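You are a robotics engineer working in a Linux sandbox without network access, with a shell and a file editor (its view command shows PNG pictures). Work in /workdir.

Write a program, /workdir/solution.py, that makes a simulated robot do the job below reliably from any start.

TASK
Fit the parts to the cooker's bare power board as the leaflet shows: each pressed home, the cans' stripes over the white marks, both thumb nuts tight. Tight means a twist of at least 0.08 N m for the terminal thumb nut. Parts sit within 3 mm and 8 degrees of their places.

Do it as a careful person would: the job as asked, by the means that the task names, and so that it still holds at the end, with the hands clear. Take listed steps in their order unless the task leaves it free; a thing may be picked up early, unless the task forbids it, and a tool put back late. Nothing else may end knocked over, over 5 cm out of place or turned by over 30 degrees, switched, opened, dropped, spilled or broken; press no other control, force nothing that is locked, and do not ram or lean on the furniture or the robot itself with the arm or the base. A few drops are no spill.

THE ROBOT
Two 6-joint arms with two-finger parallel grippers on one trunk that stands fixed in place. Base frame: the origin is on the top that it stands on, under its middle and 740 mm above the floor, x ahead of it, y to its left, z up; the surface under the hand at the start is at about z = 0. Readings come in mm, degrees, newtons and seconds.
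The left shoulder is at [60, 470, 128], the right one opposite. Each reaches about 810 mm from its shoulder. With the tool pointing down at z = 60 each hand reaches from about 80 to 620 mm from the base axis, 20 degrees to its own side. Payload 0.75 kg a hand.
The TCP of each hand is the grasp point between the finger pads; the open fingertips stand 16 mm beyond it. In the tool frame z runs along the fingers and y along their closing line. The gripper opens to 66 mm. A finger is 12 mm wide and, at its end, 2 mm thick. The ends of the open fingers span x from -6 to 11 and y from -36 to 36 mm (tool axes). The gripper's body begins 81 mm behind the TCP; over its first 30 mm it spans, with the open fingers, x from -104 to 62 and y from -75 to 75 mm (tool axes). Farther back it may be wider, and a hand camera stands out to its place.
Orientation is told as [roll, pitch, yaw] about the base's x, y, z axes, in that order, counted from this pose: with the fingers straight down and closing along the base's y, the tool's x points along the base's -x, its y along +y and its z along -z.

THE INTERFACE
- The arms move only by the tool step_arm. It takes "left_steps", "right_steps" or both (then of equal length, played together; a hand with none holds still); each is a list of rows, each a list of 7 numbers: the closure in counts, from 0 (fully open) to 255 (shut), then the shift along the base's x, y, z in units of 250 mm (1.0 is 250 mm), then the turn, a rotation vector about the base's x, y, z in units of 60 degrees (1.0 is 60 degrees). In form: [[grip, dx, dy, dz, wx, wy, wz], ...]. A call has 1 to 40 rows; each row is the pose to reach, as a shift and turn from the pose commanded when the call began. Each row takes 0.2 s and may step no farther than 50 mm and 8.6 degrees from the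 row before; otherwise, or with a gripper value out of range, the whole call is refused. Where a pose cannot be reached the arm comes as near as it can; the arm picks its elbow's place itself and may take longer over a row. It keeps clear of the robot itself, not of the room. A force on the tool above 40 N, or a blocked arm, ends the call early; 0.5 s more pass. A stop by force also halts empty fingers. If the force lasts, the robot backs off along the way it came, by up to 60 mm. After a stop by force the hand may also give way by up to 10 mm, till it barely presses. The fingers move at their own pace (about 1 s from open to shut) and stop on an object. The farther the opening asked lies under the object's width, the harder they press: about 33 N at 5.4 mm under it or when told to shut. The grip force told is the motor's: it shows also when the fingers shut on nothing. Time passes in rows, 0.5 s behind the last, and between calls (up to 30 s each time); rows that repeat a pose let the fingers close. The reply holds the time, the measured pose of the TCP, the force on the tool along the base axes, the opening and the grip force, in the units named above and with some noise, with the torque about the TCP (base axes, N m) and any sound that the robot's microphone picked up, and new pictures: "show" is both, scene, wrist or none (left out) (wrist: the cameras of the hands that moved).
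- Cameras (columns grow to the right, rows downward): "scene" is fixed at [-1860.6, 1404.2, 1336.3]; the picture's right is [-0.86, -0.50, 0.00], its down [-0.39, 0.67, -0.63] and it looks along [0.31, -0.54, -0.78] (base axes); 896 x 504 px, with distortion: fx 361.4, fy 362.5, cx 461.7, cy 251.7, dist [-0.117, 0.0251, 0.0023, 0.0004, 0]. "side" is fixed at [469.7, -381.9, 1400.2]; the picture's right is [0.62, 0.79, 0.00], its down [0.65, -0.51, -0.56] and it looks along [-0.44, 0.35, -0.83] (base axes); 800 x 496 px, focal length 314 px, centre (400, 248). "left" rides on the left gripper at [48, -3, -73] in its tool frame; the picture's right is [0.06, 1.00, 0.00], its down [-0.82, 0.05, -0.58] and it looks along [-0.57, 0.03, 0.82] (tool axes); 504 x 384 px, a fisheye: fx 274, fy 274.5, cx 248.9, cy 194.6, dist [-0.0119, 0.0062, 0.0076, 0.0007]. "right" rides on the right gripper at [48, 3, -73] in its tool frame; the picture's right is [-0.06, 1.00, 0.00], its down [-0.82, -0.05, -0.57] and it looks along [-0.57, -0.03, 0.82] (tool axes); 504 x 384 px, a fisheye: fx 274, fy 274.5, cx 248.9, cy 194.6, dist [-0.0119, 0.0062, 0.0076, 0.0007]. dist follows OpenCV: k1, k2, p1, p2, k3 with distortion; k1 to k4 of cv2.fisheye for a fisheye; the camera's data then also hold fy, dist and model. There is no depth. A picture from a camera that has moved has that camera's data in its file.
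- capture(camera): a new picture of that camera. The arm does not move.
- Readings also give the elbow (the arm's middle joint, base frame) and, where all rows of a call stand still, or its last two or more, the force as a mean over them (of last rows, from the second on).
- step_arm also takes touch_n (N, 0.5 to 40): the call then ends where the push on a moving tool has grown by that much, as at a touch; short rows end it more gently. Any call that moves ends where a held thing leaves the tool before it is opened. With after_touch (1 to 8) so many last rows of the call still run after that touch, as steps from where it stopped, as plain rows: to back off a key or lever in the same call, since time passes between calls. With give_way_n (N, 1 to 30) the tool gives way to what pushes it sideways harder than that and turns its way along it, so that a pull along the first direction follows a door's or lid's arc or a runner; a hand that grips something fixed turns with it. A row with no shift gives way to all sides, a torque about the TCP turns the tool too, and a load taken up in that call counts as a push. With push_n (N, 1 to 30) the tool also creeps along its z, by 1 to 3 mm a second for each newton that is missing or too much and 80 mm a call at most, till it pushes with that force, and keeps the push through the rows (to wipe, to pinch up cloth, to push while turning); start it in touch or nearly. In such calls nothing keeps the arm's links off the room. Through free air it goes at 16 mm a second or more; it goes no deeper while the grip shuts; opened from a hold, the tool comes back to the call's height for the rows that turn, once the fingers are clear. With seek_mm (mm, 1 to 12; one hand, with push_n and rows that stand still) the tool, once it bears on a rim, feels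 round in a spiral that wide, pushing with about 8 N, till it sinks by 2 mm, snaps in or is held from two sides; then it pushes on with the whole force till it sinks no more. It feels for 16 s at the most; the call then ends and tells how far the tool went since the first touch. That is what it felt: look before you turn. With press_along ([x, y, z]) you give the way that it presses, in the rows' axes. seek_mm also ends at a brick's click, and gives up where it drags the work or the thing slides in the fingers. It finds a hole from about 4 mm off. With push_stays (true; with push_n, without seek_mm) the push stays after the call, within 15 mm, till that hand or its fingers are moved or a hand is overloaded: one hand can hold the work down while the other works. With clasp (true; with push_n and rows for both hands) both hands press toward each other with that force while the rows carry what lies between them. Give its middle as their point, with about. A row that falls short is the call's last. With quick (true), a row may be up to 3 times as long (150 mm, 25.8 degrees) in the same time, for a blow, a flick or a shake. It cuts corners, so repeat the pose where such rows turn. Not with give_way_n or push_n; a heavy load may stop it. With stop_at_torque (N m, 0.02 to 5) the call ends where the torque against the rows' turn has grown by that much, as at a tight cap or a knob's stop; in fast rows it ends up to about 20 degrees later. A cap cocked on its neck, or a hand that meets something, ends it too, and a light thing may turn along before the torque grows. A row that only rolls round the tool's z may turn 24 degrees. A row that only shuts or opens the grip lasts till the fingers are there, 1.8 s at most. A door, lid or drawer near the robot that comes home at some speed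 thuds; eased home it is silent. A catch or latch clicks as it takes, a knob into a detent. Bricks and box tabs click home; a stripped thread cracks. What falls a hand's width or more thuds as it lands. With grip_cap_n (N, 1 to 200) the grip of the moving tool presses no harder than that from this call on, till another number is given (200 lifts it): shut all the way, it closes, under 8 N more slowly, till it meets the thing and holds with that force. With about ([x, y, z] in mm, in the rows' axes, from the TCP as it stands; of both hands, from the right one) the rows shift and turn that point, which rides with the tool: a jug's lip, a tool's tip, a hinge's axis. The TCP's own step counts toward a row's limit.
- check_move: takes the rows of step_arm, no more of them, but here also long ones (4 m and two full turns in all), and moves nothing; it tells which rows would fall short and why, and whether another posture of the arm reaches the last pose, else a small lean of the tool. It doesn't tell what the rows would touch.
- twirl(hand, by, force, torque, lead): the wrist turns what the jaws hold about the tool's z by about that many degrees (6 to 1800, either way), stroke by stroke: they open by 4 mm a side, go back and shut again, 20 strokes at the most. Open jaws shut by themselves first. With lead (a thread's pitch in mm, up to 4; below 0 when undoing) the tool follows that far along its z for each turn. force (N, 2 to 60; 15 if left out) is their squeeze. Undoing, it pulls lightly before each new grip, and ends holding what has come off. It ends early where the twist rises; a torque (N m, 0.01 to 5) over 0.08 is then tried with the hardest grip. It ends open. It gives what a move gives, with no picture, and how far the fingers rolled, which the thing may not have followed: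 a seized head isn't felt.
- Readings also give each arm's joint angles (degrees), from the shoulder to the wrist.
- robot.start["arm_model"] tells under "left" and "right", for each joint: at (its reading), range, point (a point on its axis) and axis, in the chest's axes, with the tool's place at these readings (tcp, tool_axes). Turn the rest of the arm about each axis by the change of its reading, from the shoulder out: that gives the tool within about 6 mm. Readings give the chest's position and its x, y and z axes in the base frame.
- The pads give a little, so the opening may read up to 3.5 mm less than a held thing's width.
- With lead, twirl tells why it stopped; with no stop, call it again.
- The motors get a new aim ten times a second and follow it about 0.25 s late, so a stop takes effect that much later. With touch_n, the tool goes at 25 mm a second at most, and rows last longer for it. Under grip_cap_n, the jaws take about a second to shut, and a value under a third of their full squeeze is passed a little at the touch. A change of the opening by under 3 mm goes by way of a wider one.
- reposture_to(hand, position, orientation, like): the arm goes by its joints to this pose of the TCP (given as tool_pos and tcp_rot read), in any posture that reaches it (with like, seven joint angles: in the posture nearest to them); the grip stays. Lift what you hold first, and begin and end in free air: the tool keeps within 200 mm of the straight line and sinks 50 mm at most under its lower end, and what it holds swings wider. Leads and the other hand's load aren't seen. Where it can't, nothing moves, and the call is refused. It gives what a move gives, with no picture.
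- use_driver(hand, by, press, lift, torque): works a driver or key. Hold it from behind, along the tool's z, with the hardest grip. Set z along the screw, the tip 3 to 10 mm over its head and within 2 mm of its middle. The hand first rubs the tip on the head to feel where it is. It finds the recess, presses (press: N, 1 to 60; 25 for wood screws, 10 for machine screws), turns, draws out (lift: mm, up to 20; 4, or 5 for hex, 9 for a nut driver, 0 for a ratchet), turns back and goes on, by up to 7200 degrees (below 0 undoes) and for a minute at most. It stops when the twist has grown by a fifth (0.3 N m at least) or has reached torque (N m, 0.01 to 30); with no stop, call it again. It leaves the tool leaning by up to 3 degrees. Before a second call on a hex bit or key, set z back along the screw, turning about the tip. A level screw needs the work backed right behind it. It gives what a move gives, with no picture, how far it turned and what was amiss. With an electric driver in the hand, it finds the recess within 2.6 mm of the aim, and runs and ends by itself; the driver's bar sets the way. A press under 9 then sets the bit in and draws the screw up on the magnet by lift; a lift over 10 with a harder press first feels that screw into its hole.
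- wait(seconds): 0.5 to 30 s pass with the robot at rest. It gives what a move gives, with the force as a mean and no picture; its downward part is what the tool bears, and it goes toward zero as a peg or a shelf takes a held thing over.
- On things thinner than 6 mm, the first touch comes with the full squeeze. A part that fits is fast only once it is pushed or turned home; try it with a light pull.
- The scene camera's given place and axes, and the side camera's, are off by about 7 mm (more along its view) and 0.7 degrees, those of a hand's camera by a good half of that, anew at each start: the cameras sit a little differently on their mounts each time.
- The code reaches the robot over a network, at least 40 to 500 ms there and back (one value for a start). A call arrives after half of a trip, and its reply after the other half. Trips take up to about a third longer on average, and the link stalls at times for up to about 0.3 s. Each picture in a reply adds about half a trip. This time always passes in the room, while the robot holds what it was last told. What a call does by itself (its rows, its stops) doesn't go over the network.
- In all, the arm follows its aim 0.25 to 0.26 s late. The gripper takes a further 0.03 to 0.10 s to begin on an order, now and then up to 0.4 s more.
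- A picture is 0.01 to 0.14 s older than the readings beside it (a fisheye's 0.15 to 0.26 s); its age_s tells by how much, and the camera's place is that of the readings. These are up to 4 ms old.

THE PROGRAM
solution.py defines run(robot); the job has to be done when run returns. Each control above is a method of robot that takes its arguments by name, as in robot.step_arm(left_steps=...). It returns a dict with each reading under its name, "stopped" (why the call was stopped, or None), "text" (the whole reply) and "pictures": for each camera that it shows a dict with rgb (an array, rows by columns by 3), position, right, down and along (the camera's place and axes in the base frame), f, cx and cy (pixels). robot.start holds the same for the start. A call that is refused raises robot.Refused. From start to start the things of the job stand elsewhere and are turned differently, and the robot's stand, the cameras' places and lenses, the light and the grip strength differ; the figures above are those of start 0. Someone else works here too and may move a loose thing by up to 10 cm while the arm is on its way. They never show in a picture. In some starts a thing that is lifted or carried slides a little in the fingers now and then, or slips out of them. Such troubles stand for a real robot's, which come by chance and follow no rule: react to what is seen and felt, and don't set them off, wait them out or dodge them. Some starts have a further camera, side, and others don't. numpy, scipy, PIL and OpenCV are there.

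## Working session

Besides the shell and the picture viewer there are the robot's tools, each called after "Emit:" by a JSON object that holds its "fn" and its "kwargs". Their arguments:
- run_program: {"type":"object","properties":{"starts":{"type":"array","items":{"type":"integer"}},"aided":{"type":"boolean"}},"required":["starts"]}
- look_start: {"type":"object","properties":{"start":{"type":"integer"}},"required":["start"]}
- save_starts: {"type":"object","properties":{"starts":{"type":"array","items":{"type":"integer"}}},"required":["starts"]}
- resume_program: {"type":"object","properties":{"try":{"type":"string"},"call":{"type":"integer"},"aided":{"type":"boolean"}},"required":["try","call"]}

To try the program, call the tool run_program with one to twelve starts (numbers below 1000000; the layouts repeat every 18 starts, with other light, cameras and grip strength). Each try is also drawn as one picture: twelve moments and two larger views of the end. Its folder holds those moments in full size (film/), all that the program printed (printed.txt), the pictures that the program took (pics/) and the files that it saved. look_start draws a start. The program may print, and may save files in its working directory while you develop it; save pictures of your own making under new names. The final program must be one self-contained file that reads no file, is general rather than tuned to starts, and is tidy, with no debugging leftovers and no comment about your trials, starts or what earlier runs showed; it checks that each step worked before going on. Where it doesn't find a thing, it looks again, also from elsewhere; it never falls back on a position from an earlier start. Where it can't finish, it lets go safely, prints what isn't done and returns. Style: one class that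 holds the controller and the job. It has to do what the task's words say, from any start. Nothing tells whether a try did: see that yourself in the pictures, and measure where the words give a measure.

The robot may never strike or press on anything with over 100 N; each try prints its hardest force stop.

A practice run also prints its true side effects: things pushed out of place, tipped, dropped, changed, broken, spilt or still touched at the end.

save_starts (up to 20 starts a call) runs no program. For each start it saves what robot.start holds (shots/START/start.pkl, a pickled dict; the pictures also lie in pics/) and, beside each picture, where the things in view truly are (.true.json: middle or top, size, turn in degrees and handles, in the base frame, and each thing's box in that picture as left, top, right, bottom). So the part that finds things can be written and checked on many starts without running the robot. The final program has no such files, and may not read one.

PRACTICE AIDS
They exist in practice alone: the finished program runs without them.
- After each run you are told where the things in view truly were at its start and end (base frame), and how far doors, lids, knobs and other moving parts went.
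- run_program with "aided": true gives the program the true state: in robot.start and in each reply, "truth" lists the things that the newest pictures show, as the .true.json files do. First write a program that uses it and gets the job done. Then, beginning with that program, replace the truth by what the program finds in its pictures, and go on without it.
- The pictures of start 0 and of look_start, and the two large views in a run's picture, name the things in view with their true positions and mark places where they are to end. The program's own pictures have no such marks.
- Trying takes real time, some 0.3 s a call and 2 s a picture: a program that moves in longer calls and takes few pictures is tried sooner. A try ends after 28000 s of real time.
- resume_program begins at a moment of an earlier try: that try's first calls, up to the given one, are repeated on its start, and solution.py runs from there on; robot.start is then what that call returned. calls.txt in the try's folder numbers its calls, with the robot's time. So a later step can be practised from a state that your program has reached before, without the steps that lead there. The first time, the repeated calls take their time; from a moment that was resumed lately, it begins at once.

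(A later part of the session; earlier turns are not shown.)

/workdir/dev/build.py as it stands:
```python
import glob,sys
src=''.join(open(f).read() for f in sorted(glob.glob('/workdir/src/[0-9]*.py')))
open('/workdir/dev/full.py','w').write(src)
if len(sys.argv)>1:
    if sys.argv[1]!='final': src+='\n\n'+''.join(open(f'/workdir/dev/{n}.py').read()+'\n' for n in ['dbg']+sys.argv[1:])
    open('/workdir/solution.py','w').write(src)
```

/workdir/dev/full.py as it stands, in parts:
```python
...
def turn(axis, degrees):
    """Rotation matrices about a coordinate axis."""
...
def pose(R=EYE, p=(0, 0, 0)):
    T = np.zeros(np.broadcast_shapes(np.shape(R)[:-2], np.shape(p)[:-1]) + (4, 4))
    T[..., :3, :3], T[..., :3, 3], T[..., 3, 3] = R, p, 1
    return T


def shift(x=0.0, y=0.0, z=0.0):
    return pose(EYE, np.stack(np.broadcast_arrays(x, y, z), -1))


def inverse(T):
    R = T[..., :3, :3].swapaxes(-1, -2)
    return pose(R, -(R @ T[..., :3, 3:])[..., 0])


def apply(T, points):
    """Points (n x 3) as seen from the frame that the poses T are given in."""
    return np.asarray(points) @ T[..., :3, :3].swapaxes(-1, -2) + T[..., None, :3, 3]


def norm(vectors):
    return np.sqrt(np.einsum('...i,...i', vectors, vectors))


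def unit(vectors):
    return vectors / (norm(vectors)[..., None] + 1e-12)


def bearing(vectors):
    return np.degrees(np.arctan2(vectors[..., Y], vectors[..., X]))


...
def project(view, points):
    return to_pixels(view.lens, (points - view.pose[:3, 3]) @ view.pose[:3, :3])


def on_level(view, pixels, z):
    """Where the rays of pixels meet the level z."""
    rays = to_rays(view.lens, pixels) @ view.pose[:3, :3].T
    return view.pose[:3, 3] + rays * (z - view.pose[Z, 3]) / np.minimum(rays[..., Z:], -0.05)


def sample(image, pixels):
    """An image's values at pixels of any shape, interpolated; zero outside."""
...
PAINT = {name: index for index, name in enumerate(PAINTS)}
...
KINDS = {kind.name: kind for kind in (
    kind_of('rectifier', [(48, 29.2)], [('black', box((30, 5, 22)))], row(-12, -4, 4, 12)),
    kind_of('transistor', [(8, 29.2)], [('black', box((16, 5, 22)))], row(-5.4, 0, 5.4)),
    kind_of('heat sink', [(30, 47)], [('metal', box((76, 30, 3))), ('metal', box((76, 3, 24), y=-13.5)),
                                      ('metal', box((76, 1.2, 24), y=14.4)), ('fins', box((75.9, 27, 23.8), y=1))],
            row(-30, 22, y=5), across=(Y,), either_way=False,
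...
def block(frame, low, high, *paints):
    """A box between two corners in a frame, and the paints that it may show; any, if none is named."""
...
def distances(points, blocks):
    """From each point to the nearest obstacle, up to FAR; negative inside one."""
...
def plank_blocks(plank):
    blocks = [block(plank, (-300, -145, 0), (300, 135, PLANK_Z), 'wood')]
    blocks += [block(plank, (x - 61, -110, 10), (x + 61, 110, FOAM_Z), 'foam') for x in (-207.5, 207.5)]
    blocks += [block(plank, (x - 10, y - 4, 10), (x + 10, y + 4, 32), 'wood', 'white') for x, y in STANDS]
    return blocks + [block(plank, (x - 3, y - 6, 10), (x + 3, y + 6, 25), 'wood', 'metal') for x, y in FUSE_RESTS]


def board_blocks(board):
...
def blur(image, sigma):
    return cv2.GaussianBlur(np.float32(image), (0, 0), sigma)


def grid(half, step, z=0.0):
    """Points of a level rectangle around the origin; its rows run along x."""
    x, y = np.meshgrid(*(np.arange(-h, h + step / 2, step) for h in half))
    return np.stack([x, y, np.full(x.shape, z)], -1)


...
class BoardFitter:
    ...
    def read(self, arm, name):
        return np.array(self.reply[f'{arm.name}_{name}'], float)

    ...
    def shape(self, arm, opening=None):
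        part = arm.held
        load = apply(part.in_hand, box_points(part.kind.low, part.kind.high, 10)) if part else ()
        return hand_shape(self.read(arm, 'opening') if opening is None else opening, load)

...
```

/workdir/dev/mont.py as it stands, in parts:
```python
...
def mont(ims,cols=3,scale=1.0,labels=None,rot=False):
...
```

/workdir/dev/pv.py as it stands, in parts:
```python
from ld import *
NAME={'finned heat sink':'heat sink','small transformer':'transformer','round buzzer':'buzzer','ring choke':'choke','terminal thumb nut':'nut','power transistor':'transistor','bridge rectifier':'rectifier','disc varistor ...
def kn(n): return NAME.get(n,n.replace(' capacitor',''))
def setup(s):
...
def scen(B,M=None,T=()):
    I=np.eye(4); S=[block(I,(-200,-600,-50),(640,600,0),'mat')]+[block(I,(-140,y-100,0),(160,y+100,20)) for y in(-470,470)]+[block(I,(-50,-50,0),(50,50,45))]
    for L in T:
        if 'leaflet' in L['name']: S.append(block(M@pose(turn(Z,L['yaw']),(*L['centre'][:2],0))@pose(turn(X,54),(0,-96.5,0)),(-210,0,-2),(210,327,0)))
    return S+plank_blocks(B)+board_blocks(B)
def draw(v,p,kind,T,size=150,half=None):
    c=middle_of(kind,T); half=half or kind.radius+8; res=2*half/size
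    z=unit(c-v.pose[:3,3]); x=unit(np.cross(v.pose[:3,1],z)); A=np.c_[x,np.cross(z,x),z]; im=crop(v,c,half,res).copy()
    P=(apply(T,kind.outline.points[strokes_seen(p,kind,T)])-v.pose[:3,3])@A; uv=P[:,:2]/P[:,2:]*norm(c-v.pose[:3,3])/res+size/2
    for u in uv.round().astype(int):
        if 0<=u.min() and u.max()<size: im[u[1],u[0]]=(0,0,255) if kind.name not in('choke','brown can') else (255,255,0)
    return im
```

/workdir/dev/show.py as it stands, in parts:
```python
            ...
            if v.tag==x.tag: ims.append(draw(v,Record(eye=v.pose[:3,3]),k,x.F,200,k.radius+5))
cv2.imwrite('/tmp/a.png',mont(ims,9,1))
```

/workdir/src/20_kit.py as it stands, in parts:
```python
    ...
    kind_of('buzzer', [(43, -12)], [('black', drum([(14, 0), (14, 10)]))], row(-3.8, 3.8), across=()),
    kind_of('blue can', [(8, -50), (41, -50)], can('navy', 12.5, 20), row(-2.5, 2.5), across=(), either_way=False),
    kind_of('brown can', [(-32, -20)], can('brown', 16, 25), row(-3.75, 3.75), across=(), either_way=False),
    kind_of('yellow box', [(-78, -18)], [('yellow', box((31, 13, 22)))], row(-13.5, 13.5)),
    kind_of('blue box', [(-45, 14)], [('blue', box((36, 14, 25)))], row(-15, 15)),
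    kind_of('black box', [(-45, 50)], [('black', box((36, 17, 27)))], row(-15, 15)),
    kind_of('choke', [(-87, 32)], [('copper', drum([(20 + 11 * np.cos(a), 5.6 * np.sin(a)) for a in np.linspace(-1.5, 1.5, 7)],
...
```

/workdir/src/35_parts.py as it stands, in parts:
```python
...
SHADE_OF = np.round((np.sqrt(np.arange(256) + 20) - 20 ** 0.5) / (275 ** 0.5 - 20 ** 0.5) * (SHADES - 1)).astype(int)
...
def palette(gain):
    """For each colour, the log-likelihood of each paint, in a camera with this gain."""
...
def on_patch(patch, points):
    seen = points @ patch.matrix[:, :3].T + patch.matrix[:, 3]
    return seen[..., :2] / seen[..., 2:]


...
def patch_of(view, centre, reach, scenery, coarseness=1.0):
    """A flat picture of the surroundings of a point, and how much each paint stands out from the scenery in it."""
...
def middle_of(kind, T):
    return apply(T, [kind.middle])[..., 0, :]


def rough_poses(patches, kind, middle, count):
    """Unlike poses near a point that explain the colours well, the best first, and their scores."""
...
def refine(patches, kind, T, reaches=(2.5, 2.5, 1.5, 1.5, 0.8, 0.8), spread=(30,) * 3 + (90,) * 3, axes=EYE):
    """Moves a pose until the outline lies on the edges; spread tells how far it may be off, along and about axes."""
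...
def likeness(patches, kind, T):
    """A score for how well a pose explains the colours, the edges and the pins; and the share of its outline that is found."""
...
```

```bash
cd /workdir/dev; python3 - <<'E'
p='/workdir/src/35_parts.py'; s=open(p).read()
s+='''def plan_view(views, points, scenery):
    """For each paint, how much it stands out at some points in the views, the steep views counting most."""
    total, weights = 0, 0.02
    for view in views:
        centre = on_level(view, view.lens.centre * (1, 0.7), 0)
        patch = patch_of(view, centre, 1.2 * norm(centre - view.pose[:3, 3]), scenery, 2)
        sight = unit(points - patch.eye)
        ahead = sight @ patch.axes[:, Z] > 0.4
        pixels = np.where(ahead[..., None], on_patch(patch, points), 0)
        weight = sample(patch.free, pixels) * sight[..., Z] ** 6
        total += weight * np.array([sample(np.maximum(evidence, 0), pixels) for evidence in patch.evidence])
        weights += weight
    return total / weights


def best_views(views, spot, count):
    """The views that show a spot best."""
    def merit(view):
        around = spot + grid((12, 12), 6)
        return sample(view.free, project(view, around)).mean() ** 2 / norm(view.pose[:3, 3] - spot)
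    return [view for view in sorted(views, key=merit, reverse=True)[:count] if merit(view) > 0.0005]


def find_leaflet(views, plank):
    """The pose of the leaflet's front edge: where, behind the plank, no view shows the mat."""
    points, mat = apply(plank @ shift(y=220), grid((400, 90), 1)), -0.01
    for view in views:
        shades = SHADE_OF[view.rgb]
        seen = np.float32(view.palette[shades[..., 0], shades[..., 1], shades[..., 2]].argmax(2) == PAINT['mat'])
        mat = np.maximum(mat, sample(cv2.medianBlur(seen, 5) * view.free, project(view, points)))
    wanted = np.ones((50, 451), np.float32)
    wanted[15:, 15:-15] = -0.5
    fits = []
    for yaw in np.arange(-6, 6.5, 0.5):
        turned = cv2.warpAffine(mat, cv2.getRotationMatrix2D((400, 90), yaw, 1), mat.shape[::-1], borderMode=cv2.BORDER_REPLICATE)
        _, score, _, (x, y) = cv2.minMaxLoc(cv2.matchTemplate(turned, wanted, cv2.TM_CCORR))
        fits.append((score, plank @ pose(turn(Z, yaw), (0, 220, 0)) @ shift(x - 175, y - 75)))
    return max(fits, key=lambda fit: fit[0])[1]


'''
open(p,'w').write(s)
E
python3 build.py; cat > t_sur.py <<'E'
from pv import *
for s in eval(sys.argv[1]):
    B,M,T,V=setup(s); S=scen(B,M,T); SV=[v for v in V if v.tag=='survey']; t0=time.time()
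    Lf=find_leaflet(SV,B); line=''
    for L in T:
        if 'leaflet' in L['name']: d=inverse(M@pose(turn(Z,L['yaw']),(*L['centre'][:2],0))@shift(y=-96.5))@Lf; line='leaf %s %.1f'%(d[:2,3].round(),bearing(d[:,0]))
    t1=time.time(); pts=grid((330,540),3)+(270,0,0); 
    for b in plank_blocks(B)[:3]+board_blocks(B)[:2]: pts[(abs(apply(b.into,pts))<b.half)[...,:2].all(-1),2]=b.high[2]
    pts[...,2]+=11; plan=plan_view(SV,pts,S); t2=time.time(); found=[]
    if len(sys.argv)>2: cv2.imwrite('/tmp/a.png',mont([cv2.cvtColor(np.uint8(np.clip(plan[PAINT[n]],0,1)*255).T.copy(),cv2.COLOR_GRAY2BGR) for n in 'black navy blue brown yellow brass copper green metal fins'.split()],5,1,'black navy blue brown yellow brass copper green metal fins'.split()))
    for name in ['heat sink','blue box','yellow box','choke','black box','brown can','transformer','blue can','blue can','rectifier','transistor','nut','nut','varistor','buzzer']:
        k=KINDS[name]; m=blur(plan[PAINT['fins' if name=='heat sink' else k.paints[0]]]*(distances(pts,found)>4),k.radius/8)
        pk=np.argwhere(m==ndimage.maximum_filter(m,9)); pk=pk[np.argsort(-m[tuple(pk.T)])][:4]; res=[]
        for r,c in pk:
            if m[r,c]<.3*m.max(): break
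            P=[patch_of(v,pts[r,c],k.radius+22,S+found) for v in best_views(SV,pts[r,c],4)]
            if not P: continue
            R,sc=rough_poses(P,k,pts[r,c],10)
            R=list(R)+[pose(B[:3,:3],(*middle_of(k,R[0])[:2],pts[r,c,2]-11))]
            F=max((refine(P,k,x) for x in R),key=lambda F:likeness(P,k,F)[0]); res.append((*likeness(P,k,F),F,len(res),len(P)))
        res.sort(key=lambda r:-r[0]); F=res[0][2]; found.append(block(F,k.low,k.high,*k.paints))
        e=min([norm(apply(M,[t['centre']])[0]-apply(F,[(k.low+k.high)/2])[0]) for t in T if kn(t['name'])==name] or [-1])
        if e>10 or res[0][3] or res[0][4]<3: line+=' | %s e%.0f %s'%(name,e,[(round(r[0]),round(r[1]*100),r[3],r[4]) for r in res])
    print(s,np.diff([t0,t1,t2,time.time()]).round(1),line,flush=True)
E
python3 t_sur.py "range(20,29)" & python3 t_sur.py "range(29,38)" 1; wait
```

```text
20 [ 0.4  1.2 11.4] leaf [-1.  3.] 0.5 | yellow box e1 [(214, 55, 1, 4), (124, 16, 0, 4), (0, 31, 2, 4)] | choke e205 [(63, 6, 2, 4), (53, 19, 1, 4), (-1, 29, 0, 4), (-36, 23, 3, 4)] | brown can e3 [(143, 56, 1, 4), (71, 26, 0, 4), (60, 27, 2, 3), (15, 18, 3, 3)] | transformer e574 [(35, 11, 3, 4), (27, 22, 1, 4), (-16, 30, 2, 2), (-57, 12, 0, 2)] | blue can e421 [(7, 19, 1, 4), (-16, 24, 0, 4)] | rectifier e325 [(14, 18, 0, 4), (14, 27, 2, 2), (10, 32, 1, 4), (4, 30, 3, 2)] | transistor e96 [(26, 40, 2, 2), (18, 36, 1, 2), (15, 35, 3, 4), (9, 35, 0, 4)] | nut e0 [(58, 46, 2, 4), (38, 49, 3, 3), (28, 20, 0, 4), (10, 26, 1, 4)] | nut e2 [(38, 49, 2, 3), (28, 20, 0, 4), (27, 35, 3, 4), (10, 26, 1, 4)] | buzzer e7 [(19, 55, 0, 2), (8, 22, 2, 4), (4, 24, 1, 4), (2, 34, 3, 2)]
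29 [ 0.5  1.  14.1]  | heat sink e3 [(322, 39, 3, 4), (197, 9, 2, 4), (174, 18, 1, 4), (165, 11, 0, 4)] | blue box e1 [(261, 58, 0, 2), (-67, 27, 1, 4)] | yellow box e115 [(200, 27, 0, 3), (180, 25, 1, 4), (101, 17, 2, 4), (64, 19, 3, 4)] | brown can e502 [(61, 27, 2, 4), (56, 15, 0, 3), (51, 23, 1, 4), (49, 26, 3, 4)] | transformer e656 [(64, 23, 2, 1), (47, 18, 1, 2), (39, 11, 0, 3), (26, 15, 3, 4)] | blue can e342 [(23, 21, 0, 3), (20, 18, 1, 4), (9, 19, 3, 4), (7, 11, 2, 4)] | rectifier e333 [(93, 21, 0, 3), (73, 20, 3, 1), (53, 26, 1, 4), (46, 22, 2, 3)] | transistor e369 [(47, 32, 2, 1), (27, 23, 1, 4), (22, 25, 3, 3), (22, 28, 0, 3)] | nut e450 [(76, 28, 3, 4), (57, 30, 1, 4), (52, 29, 0, 3), (9, 18, 2, 4)] | nut e441 [(63, 32, 3, 4), (57, 30, 1, 4), (52, 29, 0, 3), (9, 18, 2, 4)] | varistor e358 [(4, 25, 0, 4), (3, 24, 1, 4), (0, 19, 3, 4), (-1, 15, 2, 4)] | buzzer e660 [(21, 25, 3, 4), (13, 17, 2, 3), (3, 24, 0, 3), (-3, 16, 1, 1)]
21 [ 0.4  1.1 12.3] leaf [-1.  4.] 0.0 | blue box e3 [(211, 48, 1, 4), (-28, 22, 0, 4)] | choke e1 [(162, 45, 1, 4), (82, 9, 0, 4), (46, 29, 2, 4), (-50, 19, 3, 4)] | black box e263 [(157, 15, 0, 4), (14, 61, 1, 4)] | brown can e1 [(130, 54, 2, 4), (48, 16, 3, 4), (28, 23, 1, 4), (26, 28, 0, 4)] | transformer e374 [(39, 6, 1, 4), (32, 13, 3, 3), (27, 9, 0, 4), (-35, 8, 2, 3)] | blue can e429 [(8, 20, 2, 3), (7, 15, 3, 3), (6, 9, 1, 4), (5, 20, 0, 4)] | rectifier e340 [(49, 8, 2, 3), (31, 33, 0, 4), (29, 11, 1, 4), (28, 41, 3, 4)] | transistor e347 [(21, 27, 2, 4), (20, 36, 0, 4), (17, 8, 1, 4), (13, 18, 3, 3)] | nut e283 [(15, 19, 0, 4), (12, 7, 1, 4), (6, 37, 3, 3), (0, 0, 2, 4)] | nut e243 [(12, 7, 1, 4), (6, 33, 0, 4), (6, 37, 3, 3), (0, 0, 2, 4)] | varistor e155 [(46, 40, 0, 4), (18, 38, 2, 4), (1, 36, 1, 4)] | buzzer e348 [(8, 12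, 3, 3), (5, 52, 0, 4), (0, 0, 1, 4), (0, 0, 2, 4)]
30 [ 0.5  1.1 11.1] leaf [1. 3.] -0.0 | blue box e2 [(229, 53, 0, 2), (-42, 30, 1, 2)] | yellow box e1 [(165, 50, 1, 2), (55, 13, 0, 4), (36, 21, 2, 4), (28, 6, 3, 4)] | choke e295 [(77, 19, 0, 4), (38, 15, 2, 4), (35, 51, 1, 2)] | black box e322 [(67, 21, 0, 4), (60, 16, 1, 4)] | brown can e2 [(107, 57, 0, 2), (22, 11, 1, 4), (10, 18, 3, 4), (-16, 35, 2, 4)] | transformer e529 [(35, 18, 3, 4), (29, 33, 2, 3), (29, 45, 1, 4), (26, 28, 0, 3)] | blue can e1 [(72, 63, 1, 4), (63, 56, 0, 2), (-8, 23, 2, 4)] | blue can e1 [(63, 56, 0, 2), (-8, 23, 1, 4)] | rectifier e339 [(36, 23, 0, 3), (35, 17, 1, 4), (24, 2, 2, 4), (-14, 26, 3, 4)] | transistor e472 [(25, 24, 0, 3), (18, 22, 1, 4), (17, 6, 2, 4), (14, 4, 3, 4)] | nut e1 [(71, 65, 3, 3), (24, 18, 0, 4), (22, 14, 1, 4), (13, 11, 2, 3)] | nut e0 [(64, 56, 3, 4), (24, 18, 0, 4), (22, 14, 1, 4), (13, 11, 2, 3)] | buzzer e554 [(10, 17, 1, 4), (10, 5, 2, 4), (9, 18, 3, 4), (0, 0, 0, 3)]
22 [ 0.4  1.  12.3] leaf [-1.  3.] 0.0 | yellow box e686 [(90, 35, 0, 2), (84, 26, 1, 4), (27, 22, 2, 4), (-43, 18, 3, 4)] | transformer e1 [(72, 47, 1, 4), (37, 16, 3, 4), (32, 17, 2, 3), (-55, 9, 0, 3)] | rectifier e261 [(67, 23, 0, 4), (58, 20, 1, 3), (9, 40, 2, 3)] | transistor e465 [(21, 13, 1, 4), (12, 26, 0, 4), (9, 40, 2, 3), (4, 30, 3, 4)] | nut e1 [(56, 44, 3, 4), (54, 52, 2, 4), (20, 15, 1, 4), (19, 16, 0, 4)] | nut e1 [(54, 52, 2, 4), (20, 15, 1, 4), (19, 16, 0, 4), (1, 28, 3, 4)] | buzzer e466 [(14, 13, 1, 3), (9, 33, 2, 3), (5, 44, 3, 4), (5, 21, 0, 4)]
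31 [ 0.4  0.9 13.9] leaf [-0.  5.] -0.0 | heat sink e1 [(286, 48, 1, 2), (200, 19, 3, 2), (137, 10, 0, 3), (122, 18, 2, 4)] | black box e953 [(90, 33, 1, 3), (82, 57, 3, 2), (80, 21, 0, 4), (30, 23, 2, 4)] | brown can e324 [(25, 9, 1, 4), (24, 21, 3, 4), (18, 10, 0, 4), (16, 14, 2, 4)] | transformer e619 [(22, 12, 1, 4), (19, 13, 0, 4), (17, 15, 2, 4), (-15, 31, 3, 3)] | blue can e1 [(51, 48, 0, 2), (30, 40, 2, 4), (3, 9, 3, 4), (-8, 27, 1, 4)] | blue can e3 [(30, 40, 1, 4), (3, 9, 2, 4), (2, 4, 3, 4), (-8, 27, 0, 4)] | rectifier e292 [(43, 18, 0, 4), (39, 22, 1, 2), (27, 19, 3, 4), (27, 25, 2, 4)] | transistor e108 [(56, 31, 0, 2), (22, 40, 3, 3), (19, 21, 1, 4), (19, 19, 2, 4)] | nut e359 [(16, 18, 3, 4), (15, 26, 2, 3), (12, 16, 0, 4), (11, 11, 1, 4)] | nut e207 [(15, 26, 2, 3), (15, 18, 3, 4), (12, 16, 0, 4), (11, 11, 1, 4)] | buzzer e328 [(12, 21, 3, 4), (11, 36, 0, 2), (11, 14, 2, 4), (9, 11, 1, 4)]
23 [ 0.5  1.1 13.2] leaf [-1.  4.] -0.5 | yellow box e5 [(94, 40, 1, 4), (34, 34, 0, 4), (-18, 23, 2, 4), (-43, 16, 3, 4)] | transformer e679 [(20, 25, 3, 4), (-3, 42, 2, 3), (-19, 13, 1, 3), (-28, 10, 0, 3)] | blue can e6 [(-1, 38, 3, 4), (-17, 33, 0, 4), (-18, 19, 1, 4), (-37, 26, 2, 3)] | rectifier e436 [(13, 43, 2, 3), (12, 32, 0, 4), (10, 38, 1, 4), (9, 42, 3, 4)] | transistor e373 [(10, 10, 0, 4), (7, 26, 1, 4)] | nut e0 [(59, 49, 1, 4), (57, 44, 0, 4), (10, 14, 3, 4), (0, 0, 2, 4)] | varistor e1 [(19, 42, 2, 4), (-1, 36, 3, 4), (-2, 28, 1, 3), (-10, 28, 0, 4)] | buzzer e211 [(6, 16, 1, 4), (4, 40, 2, 4), (0, 0, 0, 4)]
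32 [ 0.4  1.1 14.3] leaf [-1.  6.] 0.0 | yellow box e397 [(70, 17, 0, 4), (41, 27, 1, 4), (-2, 31, 3, 3), (-47, 18, 2, 4)] | brown can e260 [(32, 23, 2, 4), (23, 5, 0, 4), (23, 22, 1, 4), (21, 24, 3, 4)] | transformer e571 [(23, 29, 3, 4), (19, 4, 0, 4), (10, 10, 1, 4), (9, 41, 2, 4)] | blue can e3 [(83, 61, 1, 4), (66, 53, 0, 4), (-4, 24, 2, 4)] | rectifier e340 [(36, 6, 0, 4), (23, 14, 1, 4), (3, 21, 2, 4)] | transistor e472 [(18, 23, 0, 4), (10, 10, 1, 4), (9, 20, 2, 4), (-10, 22, 3, 4)] | nut e2 [(53, 40, 1, 4), (2, 32, 0, 4), (0, 21, 2, 4), (-15, 21, 3, 4)] | nut e1 [(9, 52, 2, 4), (2, 32, 0, 4), (0, 21, 1, 4), (-15, 21, 3, 4)] | buzzer e656 [(15, 19, 1, 4), (1, 8, 0, 4), (-3, 19, 2, 4), (-4, 37, 3, 4)]
24 [ 0.5  1.3 13.4] leaf [-0.  4.] -0.0 | heat sink e176 [(141, 9, 0, 3), (83, 15, 1, 4), (-31, 15, 2, 4)] | yellow box e3 [(178, 51, 0, 2), (68, 18, 1, 4), (51, 10, 2, 3), (19, 23, 3, 4)] | choke e3 [(102, 42, 0, 2), (35, 27, 1, 4), (35, 11, 2, 4)] | transformer e443 [(32, 11, 1, 3), (27, 38, 3, 4), (16, 16, 0, 4), (-1, 10, 2, 4)] | blue can e340 [(5, 20, 1, 4), (2, 13, 2, 4), (-12, 24, 0, 4)] | rectifier e376 [(37, 16, 0, 3), (24, 7, 2, 4), (22, 30, 1, 4), (-24, 22, 3, 4)] | transistor e317 [(17, 24, 0, 4), (8, 17, 1, 3), (1, 13, 3, 3), (0, 29, 2, 4)] | nut e243 [(32, 16, 0, 4), (13, 16, 3, 3), (10, 7, 1, 3), (8, 10, 2, 4)] | nut e311 [(13, 16, 3, 3), (13, 14, 0, 4), (10, 7, 1, 3), (8, 10, 2, 4)] | buzzer e2 [(21, 45, 1, 4), (10, 34, 3, 4), (7, 28, 0, 3), (2, 13, 2, 3)]
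33 [ 0.5  1.3 11.2] leaf [2. 5.] -0.5 | brown can e2 [(83, 36, 1, 2), (32, 22, 0, 4)] | transformer e698 [(8, 19, 1, 4), (-14, 26, 0, 2)] | blue can e4 [(35, 39, 1, 4), (-10, 25, 0, 4), (-40, 21, 2, 4)] | rectifier e404 [(21, 44, 3, 4), (19, 9, 0, 4), (-15, 26, 2, 2), (-31, 19, 1, 4)] | transistor e551 [(17, 8, 1, 3), (10, 13, 2, 4), (-3, 26, 3, 2), (-7, 25, 0, 4)] | nut e5 [(34, 37, 2, 3), (27, 38, 3, 4), (19, 20, 1, 4), (10, 8, 0, 4)] | nut e2 [(27, 38, 2, 4), (19, 20, 1, 4), (10, 8, 0, 4), (-28, 18, 3, 4)] | varistor e8 [(13, 33, 1, 4), (-9, 16, 0, 4)] | buzzer e289 [(12, 9, 3, 3), (8, 16, 2, 4), (6, 28, 0, 4), (1, 32, 1, 2)]
25 [ 0.4  1.1 14.9] leaf [2. 4.] 0.5 | yellow box e1 [(144, 51, 1, 4), (53, 19, 0, 4), (37, 45, 2, 3), (-23, 26, 3, 4)] | black box e2 [(50, 46, 3, 4), (37, 29, 0, 3), (35, 43, 2, 4), (3, 59, 1, 4)] | brown can e1 [(118, 52, 1, 4), (27, 9, 0, 4), (1, 16, 3, 4), (-1, 40, 2, 4)] | transformer e573 [(14, 17, 1, 4), (-10, 12, 0, 3)] | blue can e2 [(71, 55, 1, 4), (54, 45, 0, 4), (-6, 27, 2, 4)] | rectifier e244 [(19, 29, 1, 3), (6, 30, 3, 3), (0, 5, 0, 4), (0, 0, 2, 4)] | transistor e555 [(19, 28, 3, 3), (0, 4, 0, 4), (0, 0, 1, 4), (-1, 4, 2, 3)] | nut e1 [(47, 51, 1, 4), (41, 43, 3, 4), (10, 5, 0, 4), (0, 0, 2, 3)] | nut e5 [(41, 43, 3, 4), (10, 5, 0, 4), (3, 51, 2, 4), (0, 0, 1, 3)] | buzzer e397 [(4, 23, 0, 4), (1, 40, 3, 4), (0, 0, 1, 4), (0, 6, 2, 3)]
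34 [ 0.4  1.2 17.5] leaf [-1.  5.] 0.0 | yellow box e242 [(121, 28, 0, 3), (7, 30, 3, 4), (-32, 23, 2, 4), (-34, 18, 1, 4)] | transformer e593 [(26, 25, 1, 4), (11, 5, 2, 4), (-23, 23, 3, 3), (-46, 11, 0, 3)] | blue can e1 [(52, 50, 2, 4), (3, 6, 3, 4), (1, 41, 1, 4), (-17, 27, 0, 4)] | blue can e165 [(3, 6, 2, 4), (1, 41, 1, 4), (-17, 27, 0, 4)] | rectifier e289 [(14, 15, 2, 4), (9, 50, 0, 4), (6, 18, 3, 4), (-2, 26, 1, 4)] | transistor e552 [(14, 33, 1, 4), (9, 54, 0, 4), (8, 42, 3, 2), (4, 17, 2, 4)] | buzzer e67 [(22, 50, 2, 2), (5, 15, 1, 4), (3, 43, 0, 4), (2, 12, 3, 4)]
26 [ 0.6  1.3 12.8] leaf [1. 2.] -0.5 | choke e8 [(70, 38, 0, 2), (50, 31, 2, 4), (46, 16, 1, 4), (19, 25, 3, 4)] | black box e331 [(90, 17, 0, 4), (74, 46, 1, 4), (-69, 23, 2, 3)] | transformer e659 [(28, 22, 2, 4), (22, 15, 3, 4), (-51, 9, 0, 2), (-62, 9, 1, 3)] | blue can e2 [(11, 45, 2, 4), (-16, 22, 0, 4), (-17, 26, 1, 4), (-25, 24, 3, 4)] | rectifier e276 [(45, 26, 0, 4), (39, 17, 1, 4), (35, 3, 2, 4), (14, 23, 3, 4)] | transistor e350 [(22, 27, 2, 4), (22, 14, 1, 4), (18, 3, 3, 4), (5, 34, 0, 4)] | nut e2 [(55, 62, 3, 4), (14, 11, 0, 4), (11, 27, 2, 4), (0, 3, 1, 4)] | nut e1 [(57, 51, 3, 4), (14, 11, 0, 4), (11, 27, 2, 4), (0, 3, 1, 4)] | varistor e2 [(31, 45, 2, 4), (0, 0, 0, 4), (-2, 27, 1, 4)] | buzzer e1 [(44, 42, 3, 4), (10, 0, 1, 4), (6, 35, 0, 4), (0, 0, 2, 4)]
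35 [ 0.4  1.1 14.2] leaf [-0.  2.] -0.5 | yellow box e1 [(172, 57, 1, 4), (95, 22, 0, 4), (-21, 25, 2, 4)] | choke e2 [(129, 49, 2, 4), (72, 17, 3, 4), (67, 33, 1, 4), (63, 8, 0, 4)] | rectifier e287 [(74, 9, 0, 4), (-25, 18, 1, 4)] | transistor e356 [(34, 22, 1, 4), (17, 9, 0, 4), (2, 24, 2, 4)] | nut e1 [(81, 67, 1, 4), (15, 17, 2, 4), (11, 16, 0, 4), (-21, 24, 3, 3)] | nut e1 [(54, 54, 3, 4), (15, 17, 1, 4), (11, 16, 0, 4), (-21, 24, 2, 3)] | varistor e8 [(23, 40, 1, 4), (3, 27, 0, 4)] | buzzer e6 [(21, 52, 1, 4), (15, 26, 2, 4), (4, 11, 0, 4)]
27 [0.4 1.  8.7] leaf [2. 7.] 0.5 | rectifier e372 [(27, 44, 0, 4), (20, 5, 1, 3), (-12, 26, 2, 4)] | transistor e503 [(14, 9, 0, 3), (9, 5, 2, 4), (3, 21, 1, 4)] | nut e1 [(62, 60, 1, 4), (58, 54, 2, 4), (10, 14, 0, 4), (6, 3, 3, 3)] | nut e1 [(58, 54, 1, 4), (11, 59, 3, 4), (10, 14, 0, 4), (6, 3, 2, 3)]
36 [ 0.5  1.  11.7] leaf [-1.  4.] 0.0 | heat sink e10 [(160, 39, 0, 3), (88, 27, 1, 4), (60, 47, 3, 3), (-20, 14, 2, 4)] | yellow box e2 [(140, 49, 0, 2), (66, 24, 2, 3), (55, 6, 1, 4), (-57, 20, 3, 4)] | transformer e554 [(29, 13, 0, 3), (19, 12, 2, 4), (-7, 28, 1, 4)] | blue can e1 [(65, 57, 1, 4), (58, 50, 0, 4), (-11, 25, 2, 4)] | rectifier e312 [(46, 37, 0, 3), (26, 42, 1, 4), (-11, 20, 3, 4), (-24, 17, 2, 4)] | transistor e378 [(19, 33, 0, 4), (7, 27, 2, 4), (0, 0, 3, 3), (-1, 20, 1, 4)] | nut e1 [(33, 39, 1, 3), (13, 23, 2, 4), (4, 5, 0, 4), (0, 16, 3, 4)]
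28 [ 0.4  1.  13.5] leaf [-1.  4.] -0.5 | heat sink e199 [(102, 28, 2, 3), (88, 32, 1, 4), (74, 27, 0, 4), (-31, 18, 3, 4)] | choke e3 [(92, 43, 0, 2), (41, 28, 1, 4), (40, 18, 3, 4), (27, 6, 2, 4)] | black box e509 [(136, 38, 2, 4), (126, 40, 0, 4), (76, 22, 1, 4), (-125, 17, 3, 4)] | transformer e305 [(20, 15, 0, 4), (20, 24, 2, 4), (12, 32, 1, 4)] | blue can e1 [(39, 38, 1, 4), (32, 37, 0, 4), (-12, 25, 2, 4)] | rectifier e159 [(74, 17, 0, 4), (39, 15, 2, 4), (28, 5, 1, 4), (16, 36, 3, 4)] | transistor e432 [(17, 5, 0, 4), (16, 8, 1, 4), (4, 38, 3, 4), (3, 25, 2, 4)] | nut e2 [(50, 52, 3, 3), (21, 16, 0, 4), (21, 18, 1, 4), (10, 4, 2, 4)] | nut e337 [(21, 16, 0, 4), (21, 18, 1, 4), (10, 4, 2, 4), (0, 0, 3, 4)] | varistor e4 [(22, 38, 1, 4), (0, 0, 0, 4), (-2, 27, 2, 4)]
37 [ 0.4  1.1 13.5] leaf [-1.  4.] 0.0 | heat sink e2 [(192, 35, 0, 2), (133, 14, 1, 3), (61, 18, 2, 4), (0, 20, 3, 4)] | choke e2 [(179, 54, 0, 2), (72, 14, 1, 4), (65, 24, 3, 4), (65, 6, 2, 4)] | black box e6 [(175, 44, 1, 4), (156, 14, 0, 4), (113, 17, 2, 4)] | brown can e545 [(66, 21, 1, 3), (56, 11, 0, 3), (46, 7, 2, 4), (23, 11, 3, 4)] | transformer e639 [(39, 7, 0, 4), (37, 7, 1, 4), (24, 13, 2, 4), (-38, 11, 3, 3)] | blue can e332 [(8, 22, 0, 4), (7, 21, 1, 4), (5, 6, 2, 4), (-10, 22, 3, 4)] | rectifier e302 [(68, 9, 0, 4), (35, 22, 1, 3), (26, 24, 2, 4), (20, 16, 3, 4)] | transistor e488 [(27, 27, 0, 3), (23, 30, 2, 4), (15, 14, 3, 4), (13, 14, 1, 4)] | nut e379 [(15, 28, 2, 4), (10, 9, 0, 4), (3, 39, 3, 4), (0, 0, 1, 3)] | nut e227 [(15, 15, 3, 3), (10, 9, 0, 4), (3, 39, 2, 4), (0, 0, 1, 3)] | varistor e53 [(33, 35, 1, 2), (31, 47, 0, 4), (2, 36, 2, 4), (0, 0, 3, 2)] | buzzer e2 [(65, 57, 2, 4), (10, 13, 3, 4), (8, 19, 1, 3), (8, 10, 0, 4)]
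```

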